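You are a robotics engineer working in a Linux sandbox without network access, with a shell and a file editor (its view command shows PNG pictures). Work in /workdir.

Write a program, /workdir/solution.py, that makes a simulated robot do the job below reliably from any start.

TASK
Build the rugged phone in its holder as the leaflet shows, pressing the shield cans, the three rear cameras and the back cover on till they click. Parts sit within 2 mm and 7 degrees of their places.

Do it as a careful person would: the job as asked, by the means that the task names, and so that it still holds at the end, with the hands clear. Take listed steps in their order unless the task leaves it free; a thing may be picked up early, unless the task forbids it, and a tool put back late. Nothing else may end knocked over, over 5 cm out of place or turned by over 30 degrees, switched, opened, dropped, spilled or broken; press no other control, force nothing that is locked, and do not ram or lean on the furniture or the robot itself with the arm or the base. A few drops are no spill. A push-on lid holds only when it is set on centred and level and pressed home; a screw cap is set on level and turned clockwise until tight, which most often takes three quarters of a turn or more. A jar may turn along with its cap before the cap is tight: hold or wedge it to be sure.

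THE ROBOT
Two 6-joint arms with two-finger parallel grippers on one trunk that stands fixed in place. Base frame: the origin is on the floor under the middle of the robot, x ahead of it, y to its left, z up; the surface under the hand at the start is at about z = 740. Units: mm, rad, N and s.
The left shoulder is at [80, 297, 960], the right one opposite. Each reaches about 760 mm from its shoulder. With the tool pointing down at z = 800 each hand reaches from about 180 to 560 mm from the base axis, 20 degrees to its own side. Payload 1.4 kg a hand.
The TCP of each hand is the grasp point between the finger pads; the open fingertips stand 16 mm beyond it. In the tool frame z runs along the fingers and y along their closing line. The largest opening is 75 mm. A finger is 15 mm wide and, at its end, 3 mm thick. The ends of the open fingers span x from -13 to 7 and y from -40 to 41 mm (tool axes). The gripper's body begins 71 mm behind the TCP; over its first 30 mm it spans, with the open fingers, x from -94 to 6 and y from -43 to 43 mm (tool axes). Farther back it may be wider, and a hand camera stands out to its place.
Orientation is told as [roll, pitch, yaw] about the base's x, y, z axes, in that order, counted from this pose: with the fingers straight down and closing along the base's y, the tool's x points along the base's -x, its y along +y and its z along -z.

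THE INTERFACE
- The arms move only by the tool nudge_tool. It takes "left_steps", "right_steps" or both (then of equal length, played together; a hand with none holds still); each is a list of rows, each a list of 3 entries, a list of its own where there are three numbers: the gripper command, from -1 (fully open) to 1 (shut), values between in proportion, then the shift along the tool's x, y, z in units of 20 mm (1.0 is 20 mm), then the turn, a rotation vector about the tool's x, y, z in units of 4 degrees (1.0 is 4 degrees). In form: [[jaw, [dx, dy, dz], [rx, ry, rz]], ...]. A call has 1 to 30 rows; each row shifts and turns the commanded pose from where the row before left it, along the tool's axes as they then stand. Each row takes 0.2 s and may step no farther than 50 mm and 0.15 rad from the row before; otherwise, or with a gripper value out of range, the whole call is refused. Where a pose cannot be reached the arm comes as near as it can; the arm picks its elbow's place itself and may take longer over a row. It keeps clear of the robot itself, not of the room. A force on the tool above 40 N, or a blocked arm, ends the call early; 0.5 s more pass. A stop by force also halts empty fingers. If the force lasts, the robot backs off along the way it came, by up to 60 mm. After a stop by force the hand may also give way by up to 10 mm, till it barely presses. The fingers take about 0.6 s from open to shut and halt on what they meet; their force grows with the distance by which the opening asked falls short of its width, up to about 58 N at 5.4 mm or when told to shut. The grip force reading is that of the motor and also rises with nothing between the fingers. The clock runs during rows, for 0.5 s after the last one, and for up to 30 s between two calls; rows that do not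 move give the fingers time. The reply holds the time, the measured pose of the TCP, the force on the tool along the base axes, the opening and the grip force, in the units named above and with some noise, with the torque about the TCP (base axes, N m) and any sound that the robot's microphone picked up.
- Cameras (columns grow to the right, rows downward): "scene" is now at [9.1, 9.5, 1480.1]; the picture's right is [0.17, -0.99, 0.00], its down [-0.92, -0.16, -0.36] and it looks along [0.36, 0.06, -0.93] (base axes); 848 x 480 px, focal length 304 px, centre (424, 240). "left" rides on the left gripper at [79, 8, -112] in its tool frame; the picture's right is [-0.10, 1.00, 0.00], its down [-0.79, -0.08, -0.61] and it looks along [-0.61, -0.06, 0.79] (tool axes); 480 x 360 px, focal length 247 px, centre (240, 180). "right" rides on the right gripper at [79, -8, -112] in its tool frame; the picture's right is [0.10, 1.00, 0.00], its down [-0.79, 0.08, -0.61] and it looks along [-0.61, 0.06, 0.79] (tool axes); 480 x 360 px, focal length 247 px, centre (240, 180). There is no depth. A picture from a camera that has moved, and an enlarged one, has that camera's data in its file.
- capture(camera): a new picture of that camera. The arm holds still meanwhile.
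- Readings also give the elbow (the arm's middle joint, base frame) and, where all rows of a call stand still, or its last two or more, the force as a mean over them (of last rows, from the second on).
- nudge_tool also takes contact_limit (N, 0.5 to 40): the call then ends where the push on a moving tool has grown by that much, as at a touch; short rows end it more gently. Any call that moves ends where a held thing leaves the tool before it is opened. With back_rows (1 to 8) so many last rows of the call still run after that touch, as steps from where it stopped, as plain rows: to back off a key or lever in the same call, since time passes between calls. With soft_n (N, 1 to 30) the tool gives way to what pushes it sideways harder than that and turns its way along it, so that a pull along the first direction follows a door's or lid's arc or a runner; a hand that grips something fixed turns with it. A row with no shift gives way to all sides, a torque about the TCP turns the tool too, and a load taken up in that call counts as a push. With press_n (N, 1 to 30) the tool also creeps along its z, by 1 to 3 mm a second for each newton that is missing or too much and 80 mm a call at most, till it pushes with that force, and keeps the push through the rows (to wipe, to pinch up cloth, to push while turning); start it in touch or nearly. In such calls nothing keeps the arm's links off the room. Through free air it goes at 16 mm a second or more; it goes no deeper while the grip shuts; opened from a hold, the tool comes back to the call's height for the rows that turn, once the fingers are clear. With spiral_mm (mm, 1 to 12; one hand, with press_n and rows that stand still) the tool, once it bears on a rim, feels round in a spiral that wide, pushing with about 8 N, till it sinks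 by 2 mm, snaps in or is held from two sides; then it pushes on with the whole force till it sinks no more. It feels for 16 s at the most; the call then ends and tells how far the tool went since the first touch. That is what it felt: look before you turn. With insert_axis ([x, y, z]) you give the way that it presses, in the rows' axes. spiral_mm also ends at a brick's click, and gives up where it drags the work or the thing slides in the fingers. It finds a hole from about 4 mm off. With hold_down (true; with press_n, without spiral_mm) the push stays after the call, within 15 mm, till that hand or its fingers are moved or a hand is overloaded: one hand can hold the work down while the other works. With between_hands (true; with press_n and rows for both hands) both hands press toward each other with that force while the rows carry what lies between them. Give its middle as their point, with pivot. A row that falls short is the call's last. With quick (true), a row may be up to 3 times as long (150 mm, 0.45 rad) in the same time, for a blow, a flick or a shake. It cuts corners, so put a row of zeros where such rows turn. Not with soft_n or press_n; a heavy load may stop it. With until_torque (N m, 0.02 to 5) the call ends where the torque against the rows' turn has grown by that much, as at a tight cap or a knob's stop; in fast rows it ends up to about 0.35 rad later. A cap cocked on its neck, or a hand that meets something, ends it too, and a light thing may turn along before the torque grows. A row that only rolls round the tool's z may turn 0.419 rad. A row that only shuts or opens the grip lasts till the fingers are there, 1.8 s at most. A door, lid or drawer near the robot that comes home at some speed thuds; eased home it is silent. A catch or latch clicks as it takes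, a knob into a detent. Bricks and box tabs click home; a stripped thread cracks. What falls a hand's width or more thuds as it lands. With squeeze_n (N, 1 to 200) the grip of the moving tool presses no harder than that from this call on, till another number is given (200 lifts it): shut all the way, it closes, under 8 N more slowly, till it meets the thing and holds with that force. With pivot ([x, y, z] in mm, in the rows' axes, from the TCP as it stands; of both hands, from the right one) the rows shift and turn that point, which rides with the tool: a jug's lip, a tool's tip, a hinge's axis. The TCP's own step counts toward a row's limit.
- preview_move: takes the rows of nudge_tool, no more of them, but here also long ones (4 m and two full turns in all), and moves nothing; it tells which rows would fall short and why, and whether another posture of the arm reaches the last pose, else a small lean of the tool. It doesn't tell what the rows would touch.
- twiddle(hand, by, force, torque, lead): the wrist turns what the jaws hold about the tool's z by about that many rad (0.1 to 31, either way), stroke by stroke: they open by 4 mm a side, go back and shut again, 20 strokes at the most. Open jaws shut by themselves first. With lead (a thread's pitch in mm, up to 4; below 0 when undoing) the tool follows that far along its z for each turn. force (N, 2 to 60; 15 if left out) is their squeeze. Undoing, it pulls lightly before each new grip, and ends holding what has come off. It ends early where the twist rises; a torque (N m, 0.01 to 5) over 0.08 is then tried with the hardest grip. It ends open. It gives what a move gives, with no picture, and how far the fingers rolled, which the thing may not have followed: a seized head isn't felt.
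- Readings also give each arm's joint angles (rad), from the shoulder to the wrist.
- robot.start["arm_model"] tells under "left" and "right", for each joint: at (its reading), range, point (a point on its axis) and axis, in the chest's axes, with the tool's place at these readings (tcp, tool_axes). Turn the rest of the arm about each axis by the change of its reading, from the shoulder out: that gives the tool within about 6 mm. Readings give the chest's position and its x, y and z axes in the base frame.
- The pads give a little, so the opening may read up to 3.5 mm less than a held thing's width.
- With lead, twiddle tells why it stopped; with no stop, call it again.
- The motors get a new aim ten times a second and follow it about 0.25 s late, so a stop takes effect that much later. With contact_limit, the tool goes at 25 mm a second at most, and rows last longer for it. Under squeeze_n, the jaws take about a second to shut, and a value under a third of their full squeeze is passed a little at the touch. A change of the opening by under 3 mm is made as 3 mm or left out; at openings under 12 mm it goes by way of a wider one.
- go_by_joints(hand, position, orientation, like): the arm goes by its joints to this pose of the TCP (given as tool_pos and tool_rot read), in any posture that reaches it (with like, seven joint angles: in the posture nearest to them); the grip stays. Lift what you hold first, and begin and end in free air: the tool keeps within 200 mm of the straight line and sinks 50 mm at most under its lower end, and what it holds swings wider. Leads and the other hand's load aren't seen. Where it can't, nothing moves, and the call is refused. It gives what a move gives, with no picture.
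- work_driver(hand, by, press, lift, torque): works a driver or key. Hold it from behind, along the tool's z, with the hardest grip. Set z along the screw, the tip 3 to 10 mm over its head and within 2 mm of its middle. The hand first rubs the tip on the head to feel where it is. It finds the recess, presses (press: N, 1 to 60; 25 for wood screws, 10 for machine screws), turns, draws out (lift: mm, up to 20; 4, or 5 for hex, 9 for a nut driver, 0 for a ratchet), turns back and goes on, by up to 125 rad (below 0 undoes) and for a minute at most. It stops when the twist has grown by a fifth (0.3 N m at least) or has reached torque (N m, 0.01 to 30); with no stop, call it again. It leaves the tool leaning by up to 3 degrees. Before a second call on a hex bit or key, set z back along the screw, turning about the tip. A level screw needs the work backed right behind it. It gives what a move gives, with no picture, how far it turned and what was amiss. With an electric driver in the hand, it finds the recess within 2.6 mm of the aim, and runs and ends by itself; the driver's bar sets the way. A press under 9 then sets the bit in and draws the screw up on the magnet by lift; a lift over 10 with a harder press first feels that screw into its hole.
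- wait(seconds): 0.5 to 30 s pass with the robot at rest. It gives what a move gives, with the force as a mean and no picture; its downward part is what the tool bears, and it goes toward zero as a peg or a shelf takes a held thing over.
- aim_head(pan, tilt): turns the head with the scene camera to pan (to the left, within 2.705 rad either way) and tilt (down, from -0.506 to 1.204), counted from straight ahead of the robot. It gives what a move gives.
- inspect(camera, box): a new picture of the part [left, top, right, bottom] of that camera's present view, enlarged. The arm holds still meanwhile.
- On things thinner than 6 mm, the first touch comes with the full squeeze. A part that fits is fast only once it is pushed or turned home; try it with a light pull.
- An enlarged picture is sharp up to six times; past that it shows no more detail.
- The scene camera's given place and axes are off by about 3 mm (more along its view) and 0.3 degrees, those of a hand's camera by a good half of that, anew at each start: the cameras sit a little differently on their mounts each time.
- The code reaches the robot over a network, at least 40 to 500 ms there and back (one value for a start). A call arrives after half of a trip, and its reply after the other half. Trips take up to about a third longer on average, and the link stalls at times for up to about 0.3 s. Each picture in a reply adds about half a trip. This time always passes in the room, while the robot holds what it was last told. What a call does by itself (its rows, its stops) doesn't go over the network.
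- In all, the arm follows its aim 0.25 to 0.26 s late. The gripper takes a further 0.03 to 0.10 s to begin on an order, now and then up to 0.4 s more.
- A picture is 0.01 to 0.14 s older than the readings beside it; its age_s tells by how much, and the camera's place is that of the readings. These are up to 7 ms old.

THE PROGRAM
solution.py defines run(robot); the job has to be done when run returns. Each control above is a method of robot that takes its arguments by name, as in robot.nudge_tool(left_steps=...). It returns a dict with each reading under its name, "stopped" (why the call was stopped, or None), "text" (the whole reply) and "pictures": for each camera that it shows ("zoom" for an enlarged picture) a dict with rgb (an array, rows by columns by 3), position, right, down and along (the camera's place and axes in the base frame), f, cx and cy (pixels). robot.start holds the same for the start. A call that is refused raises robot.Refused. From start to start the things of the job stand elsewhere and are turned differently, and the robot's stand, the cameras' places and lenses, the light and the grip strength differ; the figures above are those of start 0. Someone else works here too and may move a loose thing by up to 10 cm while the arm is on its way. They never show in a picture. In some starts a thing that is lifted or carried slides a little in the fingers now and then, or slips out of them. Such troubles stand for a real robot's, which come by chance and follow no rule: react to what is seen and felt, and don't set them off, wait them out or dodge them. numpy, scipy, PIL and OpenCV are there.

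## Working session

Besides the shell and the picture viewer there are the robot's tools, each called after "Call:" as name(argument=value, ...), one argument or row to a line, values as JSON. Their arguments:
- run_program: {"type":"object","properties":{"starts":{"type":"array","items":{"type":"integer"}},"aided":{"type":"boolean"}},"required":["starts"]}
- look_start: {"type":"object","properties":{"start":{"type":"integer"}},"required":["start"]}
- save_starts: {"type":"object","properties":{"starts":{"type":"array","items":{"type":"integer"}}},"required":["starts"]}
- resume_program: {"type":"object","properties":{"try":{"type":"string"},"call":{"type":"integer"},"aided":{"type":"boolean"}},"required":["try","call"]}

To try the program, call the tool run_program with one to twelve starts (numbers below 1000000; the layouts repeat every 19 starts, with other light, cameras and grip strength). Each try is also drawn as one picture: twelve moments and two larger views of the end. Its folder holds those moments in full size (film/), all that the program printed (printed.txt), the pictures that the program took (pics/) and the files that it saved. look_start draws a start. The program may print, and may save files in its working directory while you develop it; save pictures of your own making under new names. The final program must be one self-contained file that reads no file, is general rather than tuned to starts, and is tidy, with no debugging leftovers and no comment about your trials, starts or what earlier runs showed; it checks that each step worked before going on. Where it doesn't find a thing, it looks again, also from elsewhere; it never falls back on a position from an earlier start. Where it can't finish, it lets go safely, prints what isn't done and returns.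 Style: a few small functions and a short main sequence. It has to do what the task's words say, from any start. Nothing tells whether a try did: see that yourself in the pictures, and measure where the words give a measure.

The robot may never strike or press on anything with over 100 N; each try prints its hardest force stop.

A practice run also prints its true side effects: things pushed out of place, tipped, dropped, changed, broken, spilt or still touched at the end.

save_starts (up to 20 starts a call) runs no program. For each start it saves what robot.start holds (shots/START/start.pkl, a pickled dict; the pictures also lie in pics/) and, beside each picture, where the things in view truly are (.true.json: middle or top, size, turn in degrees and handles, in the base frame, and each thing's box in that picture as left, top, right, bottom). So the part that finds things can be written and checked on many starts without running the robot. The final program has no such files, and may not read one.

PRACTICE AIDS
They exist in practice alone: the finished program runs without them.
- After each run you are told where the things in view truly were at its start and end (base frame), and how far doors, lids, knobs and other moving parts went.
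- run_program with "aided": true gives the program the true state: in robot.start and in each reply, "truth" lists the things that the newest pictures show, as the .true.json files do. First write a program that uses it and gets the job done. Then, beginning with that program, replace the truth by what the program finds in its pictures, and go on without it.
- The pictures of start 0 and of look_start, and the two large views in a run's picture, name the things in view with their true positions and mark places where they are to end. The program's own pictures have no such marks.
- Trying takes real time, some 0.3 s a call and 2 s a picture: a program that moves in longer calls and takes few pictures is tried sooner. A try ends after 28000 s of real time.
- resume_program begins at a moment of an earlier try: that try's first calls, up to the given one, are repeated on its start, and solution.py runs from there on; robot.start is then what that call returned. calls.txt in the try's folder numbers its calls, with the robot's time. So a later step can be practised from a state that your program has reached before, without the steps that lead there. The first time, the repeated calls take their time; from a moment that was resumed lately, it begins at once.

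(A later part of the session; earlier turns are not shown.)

```bash
cd /workdir && cat src/g_job.py
```

```text
# ---------------------------------------------------------------- finding

# How far a part may be from where it is expected, along and about its axes.
RESTING, LEFT, LOOSE = (3, 3, 0.05, 0.3, 0.3, 8), (1, 1, 0.2, 2, 2, 3), (6, 6, 6, 12, 12, 8)
CLEAR = 0.4
STATIONS = [np.array([x, y, 0]) for x in (-150, 0) for y in (-260, -90, 90, 260)]


class Bench:
    """The arms, what lies where in the mat frame, and the grip on the part that is in a hand."""

    def __init__(self, robot):
        self.robot, self.arms = robot, [Arm(robot, side) for side in ('left', 'right')]
        self.grip, self.just_found, self.detours = None, None, Counter()
        self.where = {name: kit_place(name) for name in KIT}

    def things(self, *skip):
        return [(solids, np.eye(4)) for solids in (BOARD, HOLDER, FRAME)] + [(SHAPES[name], T) for name, T in self.where.items() if name not in skip]

    def goal(self, name):
        place, base = PARTS[name][:2]
        return (self.where[base] if base else np.eye(4)) @ pose(place)

    def in_place(self, name, T=None):
        off = inv(self.goal(name)) @ (self.where[name] if T is None else T)
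        return np.hypot(*off[:2, 3]) < PLAY.get(name, 1.8) and -2.5 < off[2, 3] < 1.9 + (name in CLICKS) and lean_of(off) < 6 and abs(yaw_of(off)) < 6

    def take(self, arm):
        """Gets the other arm out of the way of one that is to work over the mat."""
        for other in self.arms:
            if other is not arm:
                other.park()


def find_mat(bench):
    """Finds the mat with the scene camera, before or after the arms make way, or else with a hand's, and tells the arms where it is."""
    whole, found = BOARD + HOLDER + FRAME, []
    for camera, lean, needed in (('scene', 0.1, 0.55), ('scene', 0.1, 0.35), ('left', 4, 0.35), ('right', 4, 0.35)):
        picture = bench.robot.capture(camera=camera)['pictures'][camera]
        view = View(picture, camera_pose(picture))
        guess = search(whole, view, [], (480, 0, 748), 420, 0.3, 3)[1]
        found += [locate(whole, guess @ flat(0, 0, 0, yaw), [view], [], (10, 10, 1, lean, lean, 2), 10) for yaw in (0, 180)]
        mat, share = max(found, key=lambda match: match[1])
        say('mat', camera, mat[:3, 3], round(yaw_of(mat), 2), np.array([match[1] for match in found]))
        for arm in bench.arms:
            arm.park()
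        if share > needed:
            for arm in bench.arms:
                arm.errors[9:] = *mat[:3, 3], yaw_of(mat)
            return
    raise Failed('the mat is not in sight')


def lookout(arm):
    """A pose high over the mat on an arm's own side."""
    return best_hand([arm], (-60, 130 if arm.side == 'left' else -130, 90), (0, 0, 0))[1]


def take_bearings(bench, arm):
    bench.take(arm)
    arm.go(lookout(arm), 75)
    arm.look(bench.things())
    say('first look', arm.side, np.array(arm.share), arm.errors)


def calibrate(bench, arm):
    """Corrects the mount of an arm's camera by how it shows the fingertips over bare mat, at spot after spot till two agree."""
    bench.take(arm)
    start, eyes = lookout(arm), []
    hand = pose((0, 0, 36), start[:3, :3])
    eye, tips = carry(hand, arm.mount[:3, 3]), carry(hand, FINGERTIPS)
    behind = np.vstack([eye + (tip - eye) * eye[2] / (eye[2] - tip[2]) + patch((34, 30), 8) for tip in tips])
    hands = [pose(spot) @ hand for spot in SPOTS if bare(bench.things(), spot + behind)]
    costs = strain(arm, hands) + [np.linalg.norm((hand - start)[:3, 3]) / 100 for hand in hands]
    for k in np.argsort(costs)[:24:3]:
        with suppress(Failed):
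            arm.go(hands[k], 75)
            arm.look(bench.things())
            eye = arm.find_eye()
            eyes += [eye] * (eye is not None)
        if any(np.linalg.norm(other - eyes[-1]) < 0.6 for other in eyes[:-1]):
            break
    if not eyes:
        raise Failed('the fingertips are not clear in the pictures')
    arm.mount = pose(np.median(eyes, 0), arm.mount[:3, :3])
    arm.cov[:6, :6] += np.eye(6) * 0.01 ** 2
    arm.look(bench.things())


def look_at(bench, arm, name, T):
    """A wide and an enlarged view of a part that is expected at a pose."""
    size = extent(name)
    return arm.look(bench.things(name), [(SHAPES[name], T)], (carry(T, (0, 0, size[2] / 2)), max(70, 1.4 * size.max())))


def go_over(bench, point, spot):
    """Takes an open hand to where a point lies at a spot of the hand's frame, and gives its arm."""
    arm, hand = best_hand(bench.arms, point, spot)
    bench.take(arm)
    arm.go(hand, 75)
    return arm


def survey(bench, name, point):
    """Looks down round a point from high up, and gives the pose of the best match for a part."""
    view = go_over(bench, point, (35, 0, -210)).look(bench.things(), close=(point, 380))[1]
    score, T = search(SHAPES[name], view, bench.things(), point, 160, 1.3, 6)
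    say('  search', name, point, round(score, 3), T[:3, 3], round(yaw_of(T)))
    if score < 0.16:
        raise Lost('nothing here looks like the ' + name)
    ray = T[:3, 3] - view.T[:3, 3]
    return pose(ray / ray[2] * max(heights(bench.things(), T[None, :3, 3])[0], 0)) @ T


def resting(name, T, things):
    """The pose in which a part would lie on the things, level or leaning, over the place of a given pose."""
    points = patch(extent(name)[:2] - 2, 4)
    ground = heights(things, carry(flat(*T[:2, 3], 0, yaw_of(T)), points))
    a, b, z = linprog((0, 0, 1), -(points + (0, 0, 1)), -ground, bounds=[(-0.6, 0.6), (-0.6, 0.6), (None, None)]).x
    return flat(*T[:2, 3], z, yaw_of(T)) @ pose(rotation=turn('xy', *np.degrees(np.arctan((b, -a)))))


def buried(name, T, things):
    """Whether a part at a pose would be sunk in the things: all of its underside, or a good share of its top."""
    points = patch(extent(name)[:2] - 2, 4)
    top = heights([(SHAPES[name], np.eye(4))], points)
    under, over = carry(T, points), carry(T, np.c_[points[:, :2], top][top > 0])
    return np.mean(heights(things, under) > under[:, 2] + 2.5) > 0.8 or np.mean(heights(things, over) > over[:, 2] + 1.5) > 0.2


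def examine(name, starts, views, others, spread, reach=0):
    """The pose of a part that the views speak for most, fitted from each of the starts, with its score."""
    found = [locate(SHAPES[name], T, views[1::2] if reach else views, others, spread, reach) for T in starts]
    return [(share + evidence(SHAPES[name], T, views[1::2], others) - buried(name, T, others), T) for T, share in found]


def identify(name, guess, last, goal, views, others):
    """The pose of a loose part near a guess, by wide and enlarged views in turn: of those that look alike, the one nearest to its last."""
    solids, close, chance = SHAPES[name], views[1::2], np.random.default_rng(0)
    starts = [guess @ pose(rotation=turn('xy', *lean)) for lean in ((0, 0), (20, 0), (-20, 0), (0, 9), (0, -9))]
    starts += [resting(name, guess @ flat(0, 0, 0, yaw), others) for yaw in (0, -20, 20)]
    starts += [T @ flat(0, 0, 0, 180) for T in starts]
    found = examine(name, [T for T in (guess, goal) if np.linalg.norm((T - guess)[:2, 3]) < 20], views, others, LEFT)
    for _ in range(4):
        rough = sorted(examine(name, starts, views, others, LOOSE, 15), key=lambda match: -match[0])
        found += examine(name, [T for _, T in rough[:4]], views, others, LOOSE)
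        score, T = max(found, key=lambda match: match[0])
        if not 0.5 < score < 1.25:
            break
        starts = [resting(name, near @ flat(*chance.normal(0, 3, 4)), others) @ pose(rotation=turn('xy', *chance.normal(0, (6, 3))))
                  for near in (guess, T, rough[0][1]) * 5]
    found = [locate(solids, T @ flat(0, 0, 0, yaw), views, others, LOOSE) for yaw in range(0, 360, 90)]
    T, share = max(found, key=lambda match: match[1] - abs(yaw_of(inv(last) @ match[0])) / 3000)
    say('   examined', name, np.array([t[1] for t in found]), T[:3, 3], round(yaw_of(T), 1), 'lean', round(lean_of(T), 1), 'evidence', round(evidence(solids, T, close, others), 2), 'buried' * int(buried(name, T, others)))
    needed = 0.5 if np.linalg.norm((T - last)[:2, 3]) < 5 else 0.75
    if evidence(solids, T, close, others) < max(0, needed - share) or share < 0.2 + needed / 4 or buried(name, T, others):
        raise Lost('this is not the ' + name)
    ground = heights(others, carry(T, patch(extent(name)[:2] - 2, 4))).max()
    if lean_of(T) < 3 + 40 / extent(name).max() and abs(T[2, 3] - ground) < (1.5 if name in FLAT else 3):
        T = locate(solids, flat(*T[:2, 3], ground, yaw_of(T)), views, others, RESTING)[0]
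        say('   level', T[:3, 3], round(yaw_of(T), 1))
    return T


def find(bench, name, last, likely=False):
    """Searches for a part till it has been seen closely from two sides: at its last place if that is likely, round it, then twice all over the mat."""
    bench.where.pop(name, None)
    near = last[:3, 3] * (1, 1, 0)
    for point in [None] * likely + 2 * sorted([near, *STATIONS], key=lambda point: np.linalg.norm(point - near)):
        with suppress(Failed):
            guess = last if point is None else survey(bench, name, point)
            views = join(look_at(bench, go_over(bench, guess[:3, 3], (-10, 40 * s, -55)), name, guess) for s in SIDES)
            bench.where[name] = identify(name, guess, last, bench.goal(name), views, bench.things())
            bench.just_found = name
            return
        say('  not found:', point)
    raise Failed('the %s is not to be found' % name)


def spot(solids, T, views, others, spread, axes=np.eye(4)):
    """A thing's pose and the share of its edges found: next to a guess, or some mm off if edges and colours match better there."""
    near, far = (locate(solids, T, views, others, spread, reach, axes) for reach in (0, 5))
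    if far[1] > max(near[1] + 0.12, 0.45):
        return max(near, far, key=lambda match: evidence(solids, match[0], views[1:], others))
    return near


def see(bench, arm, name, spread):
    """Looks at a part where it was last known to be. Gives the evidence that it is there, and notes just where if that is clear."""
    solids, T, others = SHAPES[name], bench.where[name], bench.things(name)
    views = look_at(bench, arm, name, T)
    found, share = spot(solids, T, views, others, spread)
    if name in (FLAT if spread is RESTING else PLAY):
        sized = locate(solids, found, views, others, (3, 3, 1.5, *spread[3:]))
        if sized[1] > share and not bench.in_place(name, sized[0]):
            found, share = sized
    say('    see', np.array(arm.share), round(share, 2), brief(inv(T) @ found), 'ev', round(evidence(solids, found, views[1:], others), 2))
    there = evidence(solids, found, views[1:], others) + 0.55 * (share > 0.45)
    bench.where[name] = found if there > CLEAR else T
    return there


# ---------------------------------------------------------------- handling

def pick(bench, grip):
    """Takes a part into the hand."""
    arm, name = grip.arm, grip.name
    bench.take(arm)
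    opening = min(grip.width + grip.gaps[0], 75)
    arm.go(above(bench.where[name] @ grip.hand, 14), opening)
    sure, bench.just_found = bench.just_found == name, None
    for attempt in range(8):
        # Once it has been seen, the fingers may hide a small part.
        if see(bench, arm, name, RESTING) < (-0.2 if (attempt or sure) and name not in FLAT else CLEAR):
            raise Lost('the %s is not where it was' % name)
        target, leeway = bench.where[name] @ grip.hand, 1 + attempt / 7
        if arm.settle(target, np.array([1.2, 2, 0.45]) * leeway, 3):
            with suppress(Stopped):
                arm.grip(0, squeeze_n=30)
                if abs(arm.miss(target)[2]) < leeway:
                    break
            # The joints have crept while the fingers shut: the part is set back before they open.
            say('  crept', arm.miss(target))
            with suppress(Stopped):
                arm.bear(target, 2)
            arm.grip(opening)
    else:
        raise Failed('the fingers do not get round the ' + name)
    bench.grip = grip
    # The fingers have centred the part between them, and squared it unless it is round.
    off = step_of(inv(grip.axes) @ grip.hand @ inv(arm.pose()) @ bench.where[name] @ grip.axes)
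    grip.held = inv(grip.hand) @ grip.axes @ step_pose(off * (1, 0, 1, 1, 1, name in ROUND)) @ inv(grip.axes)
    say('  gripped', round(arm.width, 2), 'of', grip.width, 'in hand', off[:3], np.degrees(off[3:]))
    if not grip.holds():
        raise Lost('the fingers missed the ' + name)


def see_held(bench, grip):
    """Checks that the part is still in the hand, notes if it has slid or turned there, and gives its pose by a fresh look."""
    arm, name = grip.arm, grip.name
    if not grip.holds():
        raise Lost('the %s has slipped out' % name)
    views = look_at(bench, arm, name, arm.pose() @ grip.held)
    T, spread = arm.pose() @ grip.held, (2, 0.1, 1 if name in FLAT else 0.1, 0.3, 2, 3 if name in ROUND else 0.3)
    found, share = spot(SHAPES[name], T, views, bench.things(name), spread, grip.axes)
    corners = patch(extent(name), 100)
    slid = share > 0.55 and np.abs(carry(inv(T) @ found, corners) - corners)[:, :2].max() > 0.8
    say('    in hand', round(share, 2), brief(inv(T @ grip.axes) @ found @ grip.axes), 'SLID' * int(slid))
    if slid:
        grip.held = inv(arm.pose()) @ found
    return arm.pose() @ grip.held


def put(bench, grip, goal):
    """Carries the held part to a goal and lowers it there, anew till it has gone all the way down."""
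    arm, name, target, refusals = grip.arm, grip.name, goal @ inv(grip.held), 0
    rim = max(heights(bench.things(name), carry(goal, patch(extent(name)[:2] + 4, 1.5))).max() - goal[2, 3], 0)
    seated = max(overlap(bench.things(name), target, grip.width, 0) + 1, SEATED.get(name, 1.7))
    level, slant, hover = CARRY + max(grip.axes[2, 3] - 3, 0), SLANTS.get(name, 0), rim + max(3.5, rim / 2)
    arm.go(above(target, hover + 4.5), 0, level)
    see_held(bench, grip)
    for attempt in range(12):
        target = goal @ inv(grip.held)
        arm.settle(arm.over(target, hover, slant), (0.8, 0.8, 1.5) if rim > 5 else (1.2, 1.2, 1.5))
        arm.bear(above(target, 0.5), 4, slant)
        off = inv(goal) @ see_held(bench, grip)
        aside = np.abs(off[:2, 3]).max()
        say('  down', attempt, 'rim', round(rim, 1), round(seated, 1), np.array(arm.share), brief(off), 'F', arm.force, 'snapped' * arm.snapped, 'width', arm.width)
        if arm.snapped or goal[2, 3] <= FOAM or -2.5 < off[2, 3] < seated + refusals / 3 and aside < 1 + attempt / 8:
            return
        refusals += aside < 1
        if refusals == 3:
            break
    raise Failed('the %s does not seat' % name)


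def release(bench):
    """Lets go of the held part and lifts the hand off it."""
    grip, bench.grip = bench.grip, None
    arm = grip.arm
    bench.where[grip.name] = arm.pose() @ grip.held
    a = arm.pose()  # dev
    arm.grip(min(max(grip.width, arm.width) + grip.gaps[1], 75))
    say('  released', np.zeros(3), (arm.pose() - a)[:3, 3], round(arm.width - arm.jaw, 1))
    arm.lift(14)


def lay_aside(bench):
    """After a mishap: lets go of what a hand still holds, on a free place if it can, and else right under the hand."""
    grip = bench.grip
    arm, name, things = grip.arm, grip.name, bench.things(grip.name)
    arm.note(bench.robot.wait(seconds=2))
    T, last = arm.pose() @ grip.held, bench.where[name]
    with suppress(Failed):
        if arm.width > 2.5 and (abs(T[2, 3] - last[2, 3]) > 3 or np.linalg.norm((T - last)[:2, 3]) > 8):
            cost, _, place = stopover(bench.arms, name, [grip], T[:3, 3], bench.goal(name), things)
            say('  laying aside', name, cost, place is not None and place[:3, 3])
            if cost < np.inf:
                put(bench, grip, place)
    T = arm.pose() @ grip.held
    fall = min(heights(things, carry(T, patch(extent(name)[:2] - 4, 2))).max() - T[2, 3], 0)
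    with suppress(Failed):
        if arm.width > 2.5:
            arm.bear(above(arm.pose(), fall), 2)
    with suppress(Failed):
        release(bench)
    bench.where[name] = above(T, fall)


def move(bench, name, aside=False):
    """Takes a part to its goal, or one leg toward it. After a mishap it finds the part again instead."""
    grip = None
    try:
        detour = -1000 if aside else 3 + 3 * bench.detours[name]
        grip, place = plan(bench.arms, name, bench.where[name], bench.goal(name), bench.things(name), detour)
        say(name, grip.arm.side, grip.yaw, grip.tilt, 'cost', round(grip.cost, 2), grip.gaps, '' if place[2, 3] > FOAM else ('via', place[:3, 3], yaw_of(place)), 'clock', grip.arm.reply['clock'])
        pick(bench, grip)
        put(bench, grip, place)
        release(bench)
        # Let go, a part sinks to its seat; one that has yet to click stays a little above it.
        T, fitted = bench.where[name], place[2, 3] > FOAM
        bench.detours[name] += not fitted
        bench.where[name] = flat(*T[:2, 3], place[2, 3] + 1.2 * (fitted and name in CLICKS and not grip.arm.snapped), yaw_of(T))
        if see(bench, grip.arm, name, LEFT) < CLEAR or fitted and not bench.in_place(name):
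            say('  left', brief(inv(place) @ bench.where[name]))
            raise Lost('the %s lies amiss' % name)
        say('  left', brief(inv(place) @ bench.where[name]))
    except Failed as why:
        print('Trying the %s again: %s.' % (name, why))
        say('FAILED', name, why, [(arm.side, arm.width) for arm in bench.arms], bench.grip is not None)
        if grip and not isinstance(why, Lost):
            grip.arm.setbacks[name, grip.yaw] += 1
        if bench.grip:
            lay_aside(bench)
        find(bench, name, bench.where[name], likely=True)


def press(bench, name):
    """Presses on a part with the shut fingers, harder each time, till it clicks. Tells whether it is home."""
    arm, hand = best_hand(bench.arms, carry(bench.where[name], (0, 0, extent(name)[2])), (-5, 0, 0), TILTS[TILTS > 0])
    bench.take(arm)
    arm.go(above(hand, 10), 0)
    forces, rests = [15, 22, 30, 42, 60], []
    for _ in range(10):
        look_at(bench, arm, name, bench.where[name])
        arm.settle(arm.over(hand, 4), (1.5, 1.5, 1.5), 3)
        arm.bear(hand, 3)
        miss = arm.miss(hand) + (0, 0, (bench.where[name] - bench.goal(name))[2, 3])
        say('  on', miss, 'snapped' * arm.snapped)
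        if np.hypot(*miss[:2]) < 2 and not arm.snapped:
            rests.append(miss[2])
            arm.push(forces.pop(0))
        arm.lift(10)
        if arm.snapped or not forces:
            break
    # A part that lies as deep as its seat and takes the hardest push has clicked unheard.
    return arm.snapped or not forces and np.mean(rests) < 0.7


# ---------------------------------------------------------------- the job

def uncover(bench, name):
    """Lays aside on the mat whatever leans on a part."""
    for other in 3 * list(bench.where):
        T = bench.where[other]
        if other != name and lean_of(T) > 3 and (heights([(SHAPES[name], bench.where[name])], carry(T, patch(extent(other)[:2] + 4, 3))) > 0).any():
            say('clearing', other)
            move(bench, other, aside=True)


def review(bench, upto):
    """Looks again at the loose parts that lie open in the phone. If a jolt has shaken one out, checks them all closely and puts them back."""
    fitted = list(PARTS)[:list(PARTS).index(upto)]
    names = [name for name in fitted if name not in CLICKS and not buried(name, bench.where[name], bench.things(name))]
    for name in names:
        say('review', name)
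        T = bench.where[name]
        if see(bench, go_over(bench, T[:3, 3], (-10, 0, -55)), name, LEFT) < CLEAR or not bench.in_place(name):
            say('FAILED review', name)
            find(bench, name, T, likely=True)
    if all(map(bench.in_place, names)):
        return
    for name in names:
        find(bench, name, bench.where[name], likely=True)
    for name in 6 * names:
        if not bench.in_place(name):
            move(bench, name)
    if not all(map(bench.in_place, names)):
        raise Failed('parts that have been shaken out do not go back in')


def fit_part(bench, name):
    """Puts one part in its place in the phone, and clicks it in if it is of that kind."""
    uncover(bench, name)
    for arm in bench.arms:
        arm.snapped = False
    for _ in range(10):
        if name in ('battery', 'back cover'):
            review(bench, name)
        move(bench, name)
        if name not in CLICKS and bench.in_place(name):
            return
        with suppress(Failed):
            if name in CLICKS and (any(arm.snapped for arm in bench.arms) or bench.in_place(name) and press(bench, name)):
                bench.where[name] = bench.goal(name)
                return
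        say('AGAIN', name, brief(inv(bench.goal(name)) @ bench.where[name]))
    raise Failed('the %s does not go in' % name)


def run(robot):
    bench, todo = Bench(robot), list(PARTS)
    try:
        find_mat(bench)
        bracket = bench.where.pop('camera bracket')
        for arm in bench.arms:
            take_bearings(bench, arm)
        find(bench, 'back cover', pose(2 * MAT_MIDDLE))
        find(bench, 'camera bracket', bracket)
        for arm in bench.arms[::-1]:
            calibrate(bench, arm)
        while todo:
            fit_part(bench, todo[0])
            say('DONE', todo[0], round(time.time() - T0))
            todo.pop(0)
    except (Failed, robot.Refused) as why:
        print('Stopped because %s. Not fitted: %s.' % (why, ', '.join(todo)))
        say('GAVE UP', why)
        if bench.grip:
            lay_aside(bench)
    for arm in bench.arms:
        with suppress(Failed):
            arm.park()
```

```bash
cd /workdir && cat src/a_head.py src/e_arm.py src/f_plan.py
```

```text
from collections import Counter
from contextlib import suppress

import cv2
import numpy as np
from scipy.optimize import linprog
from scipy.spatial.transform import Rotation



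# ---------------------------------------------------------------- arms
# A hand's pose has its origin between the ends of the fingers, y along the closing line, z up the fingers and
# x away from its camera.

UPRIGHT = np.diag([-1.0, 1.0, -1.0])
TIPS = pose((2, 0, 16), UPRIGHT)
JOINTS = [0, 1, 3, 4, 5, 6]
STIFFNESS = np.array([80, 80, 80, 10, 10, 10]) * 1000.0
FRICTION = np.array([0.0045, 0.013, 0.009, 0.007, 0.0085, 0.005])
SLACK, BENT, CARRY, NEAR = 0.0025, 0.42, 48, 340
# A finger's sections: height, the far edge's x and the thickness.
FINGER = np.array([[0, 8, 3.2], [20, 26, 7.5], [60, 67, 24], [75, 80, 27]])
# The front edge of the plate that the arms stand on, in the base frame.
PLATE = np.array([163, 0, 856])
# Balls round the hand's bulk, the camera first: their middles in the hand's frame, and their radii.
BULK, RADII = np.array([(-77, 0, 128, 1), *((x, 50 * s, 71, 1) for x in (1, 92) for s in SIDES)]), np.array([24, 10, 10, 10, 10])
FINGERTIPS = np.array([[-4, -39.35, 0.85], [-4, 39.35, 0.85]])


class Failed(Exception):
    """A step didn't work."""


class Stopped(Failed):
    """The robot ended a move early."""


class Lost(Failed):
    """A part isn't where it was."""


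def hand_pose(p, yaw, tilt):
    return pose(p, turn('yz', -tilt, yaw))


class Chain:
    """The joints and links of one arm, in the base frame."""

    def __init__(self, start, side):
        model, chest = start['arm_model'][side], np.array(start['chest position'])
        self.at, self.range = np.array(model['at'])[JOINTS], np.array(model['range'])[JOINTS].T + [[0.02], [-0.02]]
        self.range[0, 2] = BENT
        self.points, self.axes = np.array(model['point'])[JOINTS] + chest, unit(np.array(model['axis'])[JOINTS])
        self.home = pose(model['tcp'] + chest, Rotation.from_matrix(np.transpose(model['tool_axes'])).as_matrix()) @ TIPS

    def forward(self, q):
        """The hand's poses and Jacobians for rows of joint angles."""
        q = np.atleast_2d(q)
        spins = Rotation.from_rotvec(((q - self.at)[..., None] * self.axes).reshape(-1, 3)).as_matrix().reshape(-1, 6, 3, 3)
        T, axes, points = np.tile(np.eye(4), (len(q), 1, 1)), np.zeros((len(q), 6, 3)), np.zeros((len(q), 6, 3))
        for j in range(6):
            axes[:, j], points[:, j] = T[:, :3, :3] @ self.axes[j], T[:, :3, :3] @ self.points[j] + T[:, :3, 3]
            T[:, :3, :3] = T[:, :3, :3] @ spins[:, j]
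            T[:, :3, 3] = points[:, j] - T[:, :3, :3] @ self.points[j]
        T = T @ self.home
        return T, np.concatenate([np.cross(axes, T[:, None, :3, 3] - points), axes], 2).mT

    def inverse(self, T, q=None, rounds=20, offsets=0):
        """Joint angles for the hand's poses, and by how many mm each falls short."""
        T, scale = np.reshape(T, (-1, 4, 4)), np.array([1, 1, 1, 200, 200, 200])
        if q is None:
            bearing = np.arctan2(*(T[:, :2, 3] - self.points[0, :2]).T[::-1])
            roll = (np.arctan2(-T[:, 0, 1], T[:, 1, 1]) - bearing + np.pi) % (2 * np.pi) - np.pi
            mirror = np.sign(self.axes[0, 2])
            q = np.c_[mirror * bearing, np.tile([0.8, 1.3, 1.0, 1.57], (len(T), 1)), -mirror * roll]
        q = np.atleast_2d(q)
        for _ in range(rounds):
            now, J = self.forward(q + offsets)
            gap = scale * np.c_[T[:, :3, 3] - now[:, :3, 3], Rotation.from_matrix(T[:, :3, :3] @ now[:, :3, :3].mT).as_rotvec()]
            J, step = J * scale[:, None], 0 * q
            for _ in range(2):
                J = J * ~((q <= self.range[0]) & (step < 0) | (q >= self.range[1]) & (step > 0))[:, None]
                step = np.linalg.solve(J.mT @ J + 4 * np.eye(6), J.mT @ gap[..., None])[..., 0]
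            q = np.clip(q + step / np.maximum(1, np.abs(step).max(1, keepdims=True) / 0.3), *self.range)
        return q, np.linalg.norm(gap, axis=1)


class Arm(Chain):
    """One arm: its readings, what has been learnt about their errors, and moves that allow for its friction."""

    def __init__(self, robot, side):
        super().__init__(robot.start, side)
        self.robot, self.side, self.jaw = robot, side, 75.0
        self.parked, self.snapped, self.setbacks = False, False, Counter()
        # The readings' errors: six joint offsets, the sag of three joints under load, and the mat's place and turn.
        self.errors, self.cov = np.zeros(13), np.diag(np.r_[[0.04] * 6, [0.015] * 3, 8, 8, 6, 0.6] ** 2)
        # How far each joint trails its command: whichever way it moves, and on top of that against its motion.
        self.drag, self.drag_cov = np.c_[np.zeros(6), FRICTION], np.tile(np.diag([0.005, 0.002]) ** 2, (6, 1, 1))
        self.q = np.array(robot.start[side + '_joint angles'])[JOINTS]
        self.turret = self.q[0]
        self.note(robot.start)
        self.aim, self.command = self.reading, self.q
        self.shot = camera_pose(robot.start['pictures'][side])
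        self.mount = inv(self.reading) @ self.shot
        self.reset()

    def note(self, reply):
        """Takes in the readings of a reply."""
        self.reply, self.width, self.force = reply, reply[self.side + '_width'], np.array(reply[self.side + '_force'])
        axes = Rotation.from_euler('xyz', reply[self.side + '_tool_rot']).as_matrix() @ UPRIGHT
        self.snapped |= 'snap' in reply['text'] or 'click' in reply['text']
        self.follow(pose(reply[self.side + '_tool_pos'], axes) @ TIPS, np.array(reply[self.side + '_joint angles'])[JOINTS])

    def follow(self, reading, q):
        """Takes in a reading of the hand's pose, with rough joint angles."""
        q = self.inverse(reading, q, 2)[0][0]
        moved, self.q, self.reading = np.abs(q - self.q).sum(), q, reading
        self.turret = np.clip(self.turret, q[0] - SLACK, q[0] + SLACK)
        self.cov[:6, :6] += np.eye(6) * 0.002 ** 2 * min(moved, 1)
        self.drag_cov[:, 0, 0] += np.array([0.001, 0.003, 0.003, 0.003, 0.002, 0.001]) ** 2 * moved ** 2 + 0.0003 ** 2

    def offsets(self, q, errors):
        return errors[:6] + np.r_[0, errors[6:9], 0, 0] * self.forward(q)[1][:, 2] / 300

    def pose(self, change=0):
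        """Where the hand truly is, in the mat frame."""
        errors = self.errors + change
        return inv(flat(*errors[9:])) @ self.forward(np.r_[self.turret, self.q[1:]] + self.offsets(self.q, errors))[0][0]

    def angles(self, targets):
        """What the joints read with the hand at poses in the mat frame, and by how many mm each falls short."""
        targets = flat(*self.errors[9:]) @ targets
        q = self.inverse(targets, rounds=12)[0]
        offsets = self.offsets(q - self.errors[:6], self.errors)
        return self.inverse(targets, q - offsets, 6, offsets)

    def reach(self, target):
        q, short = self.angles(target)
        if short[0] > 1:
            raise Failed('a pose is out of reach')
        return q[0]

    def learn(self, seen, cov):
        """Corrects the errors by the camera's pose as a picture shows it."""
        ahead = self.mount @ pose((0, 0, FOCUS))
        back = inv(self.pose() @ ahead)
        H = np.transpose([step_of(back @ self.pose(d * 1e-5) @ ahead) / 1e-5 for d in np.eye(13)])
        gain = self.cov @ H.T @ np.linalg.inv(H @ self.cov @ H.T + cov)
        self.errors = self.errors + gain @ step_of(back @ seen @ pose((0, 0, FOCUS)))
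        self.cov = self.cov - gain @ H @ self.cov
        self.cov = (self.cov + self.cov.T) / 2

    def row(self, start, end, share=1.0):
        """The robot's row for a share of the way from one aim to another."""
        step = share * step_of(TIPS @ inv(start) @ end @ inv(TIPS))
        return [float(np.clip(1 - self.jaw / 37.5, -1, 1)), list(step[:3] / 20), list(np.degrees(step[3:]) / 4)]

    def send(self, commands, **options):
        """Moves through the commanded joint angles, one row each, or more where the steps are long."""
        rows = []
        for aim in self.forward(np.clip(commands, *self.range))[0]:
            step = step_of(TIPS @ inv(self.aim) @ aim @ inv(TIPS))
            for k in range(int(max(np.linalg.norm(step[:3]) / 45, np.linalg.norm(step[3:]) / 0.14)) + 1, 0, -1):
                rows.append(self.row(self.aim, aim, 1 / k))
                self.aim = self.aim @ inv(TIPS) @ step_pose(np.r_[np.multiply(rows[-1][1], 20), np.radians(rows[-1][2]) * 4]) @ TIPS
        self.command = commands[-1]
        for first in range(0, len(rows), 30):
            self.note(self.robot.nudge_tool(**{self.side + '_steps': rows[first:first + 30]}, **options))
            why = self.reply['stopped'] or ('out of reach' in self.reply['text'] and 'the arm fell short')
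            if why:
                say('STOP', why, self.force, self.width, self.reply['text'].splitlines()[-1][:200])
                self.aim, self.command = self.reading, self.q + self.drag[:, 0]
                self.reset()
                raise Stopped(why)

    def reset(self):
        """Sets the robot's own aim to the command anew: the two drift apart over many moves."""
        command = np.clip(self.command, *self.range)
        aim = self.forward(command)[0][0]
        tool = aim @ inv(TIPS)
        with suppress(self.robot.Refused):
            self.note(self.robot.go_by_joints(hand=self.side, position=list(tool[:3, 3]), like=list(np.insert(command, 2, 0)),
                                              orientation=list(Rotation.from_matrix(tool[:3, :3] @ UPRIGHT).as_euler('xyz'))))
            self.aim = aim

    def trailed(self, command, way):
        """Learns from how far the joints have stayed behind a command after a free move the given ways."""
        H = np.c_[np.ones(6), way]
        PH = np.einsum('jab,jb->ja', self.drag_cov, H)
        gain = PH / ((PH * H).sum(1) + 0.003 ** 2)[:, None]
        self.drag += gain * np.clip(command - self.q - (self.drag * H).sum(1), -0.012, 0.012)[:, None]
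        self.drag_cov -= gain[:, :, None] * PH[:, None]

    def rise(self, q, slant=0):
        """Joint steps that raise the fingertips by 1 mm, at a slant toward y, with every joint in motion so that none sticks."""
        J = self.forward(q)[1][0]
        return np.linalg.solve(np.vstack([J[:3], np.eye(6)[[0, 2, 5]]]), [0, slant, 1, 0.0008, -0.0016, 0.0006])

    def column(self, q, heights, way=-1, slant=0):
        """Commands that go down (-1) or up (1) through the given heights above the joint angles."""
        up = self.rise(q, slant)
        return q + self.drag[:, 0] + way * self.drag[:, 1] * np.sign(up) + np.outer(heights, up)

    def leaning(self, q, ways):
        """Commands that stay at the joint angles, and take up so much of the friction against going down (-1) or up (1)."""
        return self.column(q, np.zeros(len(ways)), np.c_[ways])

    def over(self, target, height, slant=0):
        """The pose that the hand passes at a height on its way down to a target."""
        q = self.reach(target)
        low, high = self.forward([q, q + height * self.rise(q, slant)])[0]
        return pose(target[:3, 3] + (0, slant * height, height), (target @ inv(low) @ high)[:3, :3])

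    def bearing(self, q, forces):
        """Commands that press straight down from the joint angles with the given forces."""
        return self.column(q, [0]) - np.outer(forces, self.forward(q)[1][0, 2] / STIFFNESS)

    def miss(self, target):
        """How far the fingertips are from a pose: ahead, along the closing line and above it."""
        return (self.pose() - target)[:3, 3] @ turn('z', np.degrees(np.arctan2(-target[0, 1], target[1, 1])))

    def come_down(self, target, height=20, before=None):
        """Comes straight down to a pose in free air from above it."""
        q, near = self.reach(target) - np.r_[SLACK, np.zeros(5)], before is None
        if near:
            before = self.column(self.q, np.array([0.15, 0.4, 0.8]) * max(target[2, 3] + height - self.pose()[2, 3], 0), 1)
        commands = [*before, *self.column(q, height * np.array([1, 1, 0.6, 0.3, 0.12, 0.04, 0]))]
        self.send([*commands, commands[-1], q + self.drag[:, 0]])
        self.turret = self.q[0] + SLACK
        # Fingers that have come to rest on something tell nothing of the friction.
        if not near or self.miss(target)[2] < 5:
            self.trailed(commands[-1], -np.sign(self.rise(q)))

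    def settle(self, target, tolerance, tries=4):
        """Comes down to a pose anew, so many times at most, till it is met. Tells whether no move was needed."""
        for count in range(tries):
            say('    settle', count, self.miss(target))
            if (np.abs(self.miss(target)) < tolerance).all():
                return not count
            self.come_down(target)
        return False

    def bear(self, target, force, slant=0):
        """Sinks onto a pose from a little above it, bears on it with a force and eases off, as no click is heard between calls."""
        q = self.reach(target) - np.r_[SLACK, np.zeros(5)]
        self.send([*self.column(q, self.miss(target)[2] * np.array([0.85, 0.6, 0.35, 0.15, 0.05, 0]), slant=slant),
                   *self.bearing(q, force * np.array([0.1, 0.25, 0.5, 0.75, 1, 1, 1, 1, 0.6, 0.2])), *self.leaning(q, [-0.8, -0.45])])
        self.turret = self.q[0] + SLACK

    def push(self, force):
        """Presses straight down from where the fingers bear, up to a force, and eases off again."""
        with suppress(Stopped):
            self.send([*self.bearing(self.q, force * np.r_[0:9, 8, 8, 6, 4, 2, 1, 0] / 8), *self.leaning(self.q, [-0.5, 0])])
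        say('  press', self.side, force, self.snapped, self.force)

    def lift(self, height):
        """Goes straight up."""
        self.send([*self.leaning(self.q, [0.5]), *self.column(self.q, [0, 2, 5, min(9, height), height, height], 1)])

    def meets_body(self, commands):
        """Asks the robot whether its own body is in the way of the commands."""
        aims = [self.aim, *self.forward(np.clip(commands, *self.range))[0]]
        return min(aim[0, 3] for aim in aims) < NEAR and 'body' in self.robot.preview_move(
            **{self.side + '_steps': [self.row(start, end) for start, end in zip(aims, aims[1:])]})['text']

    def route(self, target, level=CARRY):
        """Commands that lead round the robot's body to a level above a pose, and that level's height. None if there is no such way."""
        q, height = self.reach(target), max(20, level - target[2, 3])
        ends = np.array([self.command, self.column(q, [height])[0]])
        places = self.forward(ends)[0][:, :3, 3]
        count = int(max(np.linalg.norm(places[1] - places[0]) / 22, np.abs(ends[1] - ends[0]).max() / 0.09)) + 2
        share = (1 - np.cos(np.pi * np.arange(1, count) / count))[:, None] / 2
        path = ends[0] + share * (ends[1] - ends[0])
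        poses = self.forward(path)[0]
        for bulge in (0, 40, 90):
            poses[:, :3, 3] = places[0] + share * (places[1] - places[0]) + np.sqrt(np.sin(np.pi * share)) * (bulge, 0, 0)
< truncated lines 277-289 >
... """Goes up to a level, and only there takes on an opening of the fingers, over to a pose and down to it."""
        self.parked = False
        if self.pose()[2, 3] < level - 3:
            self.lift(level - self.pose()[2, 3])
        self.jaw = jaw
        self.reset()
        route = self.route(target, level)
        if route is None:
            raise Failed("the robot's body is in the way")
        self.come_down(target, route[1], route[0])

    def park(self):
        if not self.parked:
            self.go(inv(flat(*self.errors[9:])) @ hand_pose((250, 400 if self.side == 'left' else -400, 950), 0, 0), self.jaw)
        self.parked = True

    def grip(self, jaw, **options):
        self.jaw = jaw
        self.send([self.command] * 2, **options)

    def view(self, box=None):
        """A new picture of the hand's camera, or of a part of its view, with the fingers and the robot's plate masked."""
        if box is None:
            picture = self.robot.capture(camera=self.side)['pictures'][self.side]
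        else:
            picture = self.robot.inspect(camera=self.side, box=[float(b) for b in box])['pictures']['zoom']
            # The joints may have crept since the picture before.
            crept = inv(self.shot) @ camera_pose(picture)
            if np.linalg.norm(crept[:3, 3]) > 0.3:
                say('      creep', step_of(crept) * (1, 1, 1, 1000, 1000, 1000))
                self.follow(self.reading @ self.mount @ crept @ inv(self.mount), self.q)
        self.shot = camera_pose(picture)
        view = View(picture, self.mount, box is not None)
        for s in SIDES:
            corners = np.array([[(x, s * (self.width / 2 + y), z) for x in (-5.3, far) for y in (-0.2, thick + 1)] for z, far, thick in FINGER])
            for k in range(len(FINGER) - 1):
                outline = cv2.convexHull(np.rint(view.pixels(corners[k:k + 2].reshape(-1, 3))).astype(np.int32))
                cv2.fillConvexPoly(view.free, outline, 0)
        view.free[max(0, int(view.pixels(np.array([-5, 40, 74]))[1])):] = 0
        view.T = self.pose() @ self.mount
        eye = flat(*self.errors[9:]) @ view.T
        if eye[2, 3] > PLATE[2]:
            normal = np.cross(PLATE + (8, 0, 0) - eye[:3, 3], (0, 1, 0)) @ eye[:3, :3]
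            v, u = np.indices(view.free.shape)
            view.free[normal[0] * (u - view.centre[0]) + normal[1] * (v - view.centre[1]) + normal[2] * view.f < 0] = 0
        view.free = cv2.erode(view.free, np.ones((7, 7), np.uint8))
        return view

    def find_eye(self):
        """The camera's place on the hand, by where it shows the open fingertips against the mat. None if they aren't clear."""
        rays = []
        for point in FINGERTIPS:
            middle = View(self.robot.start['pictures'][self.side], self.mount).pixels(point)
            view = self.view(np.r_[middle - (40, 30), middle + (40, 30)])
            view.T, tip = self.mount, fingertip(view)
            if tip is None:
                return None
            rays.append(view.rays(tip[None])[0])
        across = np.eye(3) - np.einsum('ka,kb->kab', rays, rays)
        eye = np.linalg.lstsq(np.vstack(across), np.einsum('kab,kb->ka', across, FINGERTIPS).ravel())[0]
        miss = np.abs(np.einsum('kab,kb->ka', across, FINGERTIPS - eye)).max()
        say('tips', self.side, round(miss, 3), eye - self.mount[:3, 3])
        return eye if miss < 0.4 and np.linalg.norm(eye - self.mount[:3, 3]) < 9 else None

    def look(self, things, others=(), close=None):
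        """Looks, finds the hand's true pose by the things of known place, and gives the views.

        close: a point in the mat frame and the size in mm of what is to be seen enlarged round it.
        """
        views = [self.view()]
        guess, best = views[0].T, (0, None, None)
        for reach, roll in ((0, 0), (40, 0), (60, 4), (60, -4), (60, 8), (60, -8)):
            views[0].T = guess @ inv(self.mount) @ flat(0, 0, 0, roll) @ self.mount
            best = max(best, (*place_camera(views, things, others, reach), views[0].T), key=lambda b: b[0])
            if best[0] > 0.6:
                break
        share, cov, views[0].T = best
        self.share = [share]  # dev
        if share < 0.4:
            say('NO BEARINGS', share)
            raise Failed('the hand camera finds no bearings')
        if close is not None:
            point, size = close
            half = np.clip(size / 2 * views[0].f / np.linalg.norm(point - guess[:3, 3]), 40, 200) * np.array([1, 0.75])
            middle = np.clip(views[0].pixels(point), half, (480, 360) - half)
            views.append(self.view(np.r_[middle - half, middle + half]))
            views[1].T = views[0].T @ inv(guess) @ views[1].T
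            # The phone has some play in its holder, so the holder doesn't count for a close look at something small.
            things, holder = ([thing for thing in things if (thing[0] is HOLDER and size < 200) == wanted] for wanted in (False, True))
            cov = place_camera(views, things, [*others, *holder], 0, rounds=(8, 5, 3))[1]
        self.learn(views[-1].T, 4 * cov + np.diag([0.03] * 3 + [0.0008] * 3) ** 2)
        shift_views(views, self.pose() @ self.mount @ inv(views[-1].T))
        return views


# ---------------------------------------------------------------- planning

TILTS = np.arange(-30, 41, 5)
# How much wider than a part the fingers may open, and what a tight opening costs where it is taken and where it is let go.
GAPS, TIGHT = (22, 12, 8, 5, 3.5), (15, 6)
SPOTS = np.array([(x, y, 0.0) for x in range(-200, 81, 20) for y in range(-320, 321, 20)])


def above(T, height):
    return pose((0, 0, height)) @ T


def kit_place(name):
    x, y, _, _, yaw = KIT[name]
    return flat(x, y, FOAM, yaw)


def extent(name):
    """A part's size along x and y, and its height."""
    solids = np.asarray(SHAPES[name])
    return np.r_[2 * (np.abs(solids[:, :2]) + solids[:, 2:4]).max(0), solids[:, 5].max()]


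def patch(size, step):
    """Points all over a rectangle round the origin."""
    return np.array([(x, y, 0) for x in np.linspace(-size[0] / 2, size[0] / 2, int(size[0] / step) + 2)
                     for y in np.linspace(-size[1] / 2, size[1] / 2, int(size[1] / step) + 2)])


def heights(things, points):
    """The top of whatever stands under each point."""
    top = np.full(len(points), -8.0)
    for solids, T in things:
        local = carry(inv(T), points)
        solids = np.asarray(solids)
        solids = solids[((solids[:, :2] + solids[:, 2:4] > local[:, :2].min(0)) & (solids[:, :2] - solids[:, 2:4] < local[:, :2].max(0))).all(1)]
        beyond = np.maximum(np.abs(local[:, None, :2] - solids[:, :2]) - solids[:, 2:4] + solids[:, 6:7], 0)
        inside = np.linalg.norm(beyond, axis=2) <= solids[:, 6]
        top = np.maximum(top, np.where(inside, points[:, 2:] + solids[:, 5] - local[:, 2:], -8).max(1, initial=-8))
    return top


def bare(things, points, overhang=0):
    """Whether only the mat lies under the points, or the table up to so many mm beside the mat."""
    return (np.abs(points - MAT_MIDDLE)[:, :2] < np.add(MAT_SHAPE[0][2:4], overhang)).all() and heights(things, points).max() < 0.5


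def overlap(things, hand, width, gap, margin=0):
    """How much higher the hand has to be for its fingers to clear the things by a margin while they open from a width by a gap."""
    points = []
    for z in (0, 1.5, 3, 5, 8, 12):
        far, thick = (np.interp(z, FINGER[:, 0], FINGER[:, k]) for k in (1, 2))
        points += [(x, s * (width / 2 + y), z) for x in np.linspace(-5.5 - margin, far + 0.5 + margin, 9) for s in SIDES
                   for y in np.linspace(0.4, thick + gap / 2 + 0.3 + margin, 7)]
    points = carry(hand, points)
    return (heights(things, points) - points[:, 2]).max()


def strain(arm, hands):
    """What it costs an arm to work at each of the poses: infinite where it can't."""
    q, short = arm.angles(np.array(hands))
    room = np.minimum(q - arm.range[0], arm.range[1] - q)
    # How far the hand stays from the robot's plate, and its camera ahead of that.
    beyond = (arm.forward(q)[0] @ BULK.T)[:, [0, 2]] - PLATE[[0, 2], None]
    clear, ahead = (np.linalg.norm(np.maximum(beyond, 0), axis=1) - RADII).min(1), beyond[:, 0, 0]
    cost = (np.maximum(0.35 - room, 0) * (1, 1, 5, 10, 10, 5)).sum(1) + np.interp(clear, (-10, 7, 30), (10, 2.3, 0)) + 0.05 * np.maximum(55 - ahead, 0)
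    # The straighter the elbow, the more the hand wanders.
    cost += np.interp(q[:, 2], (0.5, 0.7, 0.9, 1.2), (8, 4, 1.2, 0))
    return np.where((short < 0.5) & (room.min(1) > 0.1) & (clear > -10) & (ahead > 7), cost, np.inf)


class Grip:
    """A way to hold a part: the arm, the hand's pose and its level axes in the part's frame, the part's width there, and the cost."""

    def __init__(self, arm, name, yaw, tilt, shift):
        self.arm, self.name, self.yaw, self.tilt = arm, name, yaw, tilt
        self.width, low = (np.broadcast_to(pair, 2)[int(yaw % 180 == 0)] for pair in PARTS[name][2:])
        # The fingertips' lowest corner, and how far from the part's middle it goes for the pads to bear evenly.
        corner, ahead = (-5, -np.interp(tilt, (0, 10, 20, 35), (6.5, 5, 3.5, 2))) if tilt >= 0 else (8, max(7 + 0.28 * tilt, 1))
        self.axes = flat(0, 0, low, yaw) @ pose((-shift, 0, 0))
        self.hand = self.axes @ hand_pose((ahead * (0.7 if name in ROUND else 1), 0, 0), 0, tilt) @ pose((-corner, 0, 0))
        self.cost = ((tilt - 7) / 14) ** 2 + (shift / 20) ** 2 + 2.5 * arm.setbacks[name, yaw]
        self.widest = SNUG.get(name, 75 - self.width)
        # A finger that comes down on the end of a light part tips it.
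        self.cost += 6 * (self.widest < 3.5)
        self.gaps, self.held = np.minimum(GAPS[:2], self.widest), None

    def holds(self):
        """Whether the fingers stand as far apart as they do on the part."""
        return -3 - self.width / 40 < self.arm.width - self.width < 1.2

    def make_room(self, ends, things):
        """Chooses how far to open at the source (0) and the goal (1), and holds higher where the fingers need it."""
        raised = 0
        for end, T in ends.items():
            # At the goal the fingers may come to rest on firm things; else they have to clear everything.
            near = [(solids, above(at, -1.1 if end and any(solids is firm for firm in FIRM) else 0.3))
                    for solids, at in (*things, (SHAPES[self.name], T))]
            options = [(max(overlap(near, T @ self.hand, self.width, gap - 2 * end * (gap < 6), max(gap - 5, 0) / 5), 0), gap)
                       for gap in np.minimum(GAPS[end:], self.widest)]
            lift, self.gaps[end] = min(options, key=lambda option: 6 * option[0] + TIGHT[end] / option[1])
            raised = max(raised, lift)
        self.hand = above(self.hand, raised)
        self.cost += 6 * raised + (TIGHT / self.gaps).sum() - 1 if raised < 1.2 else np.inf


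def best_grip(arm, name, yaw, ends, things):
    """The best grip of an arm on a part from one side, for its source (0), its goal (1) or both."""
    shifts = (0, -18, 18) if PARTS[name][2][yaw % 180 > 0] > 50 else (0,)
    grips = [Grip(arm, name, yaw, tilt, shift) for tilt in TILTS for shift in shifts]
    for grip, cost in zip(grips, sum(strain(arm, [T @ grip.hand for grip in grips]) for T in ends.values())):
        grip.cost += cost
    best, least = None, np.inf
    for grip in sorted(grips, key=lambda grip: grip.cost):
        if grip.cost < least:
            grip.make_room(ends, things)
        if grip.cost < least and (0 not in ends or arm.can_go(ends[0] @ grip.hand)):
            best, least = grip, grip.cost
    return best


def good_grips(arms, name, ends, things):
    """The best grips on a part from its different sides, the best of all first."""
    # The cover goes on held by the ends of its handle: held across, it hides the holder's ends from the camera.
    step = 30 if name in ROUND else 180 if name == 'back cover' and 1 in ends else 90
    grips = (best_grip(arm, name, yaw, ends, things) for arm in arms for yaw in range(0, 360, step))
    return sorted(filter(None, grips), key=lambda grip: grip.cost)[:6]


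def free_places(name, near, goal, things):
    """Where a part may be set down on its way from a point to its goal. A thin one can be taken well only from its foam block."""
    if name in THIN:
        return [kit_place(name) @ flat(0, 0, 0, yaw) for yaw in (0, 180)]
    size = extent(name)[:2] + 24
    spots = sorted(SPOTS[::2], key=lambda spot: np.linalg.norm(spot - near) + np.linalg.norm(spot - goal[:3, 3]))
    spots = [spot for spot in spots if bare(things, spot + patch([size.min()] * 2, 7))][:24]
    return [T for spot in spots for yaw in range(0, 360, 15) for T in [flat(*spot, yaw)] if bare(things, carry(T, patch(size, 7)), size.max() / 4)]


def stopover(arms, name, grips, near, goal, things):
    """The cost, the one of the grips, and the free place near a point that are best for taking a part on to its goal."""
    places, legs = free_places(name, near, goal, things), [grips, good_grips(arms, name, {1: goal}, things)]
    if not (places and all(legs)):
        return np.inf, None, None
    first, second = (np.array([grip.cost + strain(grip.arm, [T @ grip.hand for T in places]) for grip in leg]) for leg in legs)
    costs = first + second.min(0) + [1.5 * (heights(things, carry(T, patch(extent(name)[:2] + 44, 7))).max() > 0.5) for T in places]
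    grip, place = np.unravel_index(costs.argmin(), costs.shape)
    return costs.min(), grips[grip], places[place]


def plan(arms, name, source, goal, things, detour):
    """The grip for a part and where to put it: at its goal, or at a stopover if that saves more than a detour costs."""
    best = [(grip.cost, grip, goal) for grip in good_grips(arms, name, {0: source, 1: goal}, things)]
    if not best or best[0][0] > detour + 1:
        cost, grip, place = stopover(arms, name, good_grips(arms, name, {0: source}, things), source[:3, 3], goal, things)
        best.append((cost + detour, grip, place))
    cost, grip, place = min(best, key=lambda option: option[0])
    if cost == np.inf:
        raise Failed('no grip suits the ' + name)
    return grip, place


def best_hand(arms, point, spot, tilts=TILTS):
    """The arm and the hand's pose that best bring a spot of the hand's frame to a point."""
    turns = np.array([(yaw, tilt) for yaw in range(-180, 180, 15) for tilt in tilts])
    hands = [hand_pose(point, yaw, tilt) @ pose(np.negative(spot)) for yaw, tilt in turns]
    costs = np.array([strain(arm, hands) + (((turns - (0, 8)) / (150, 9)) ** 2).sum(1) for arm in arms])
    for arm, hand in zip(*np.unravel_index(np.argsort(costs, axis=None)[:40], costs.shape)):
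        if costs[arm, hand] < np.inf and arms[arm].can_go(hands[hand]):
            return arms[arm], hands[hand]
    raise Failed('a place is out of reach')
```

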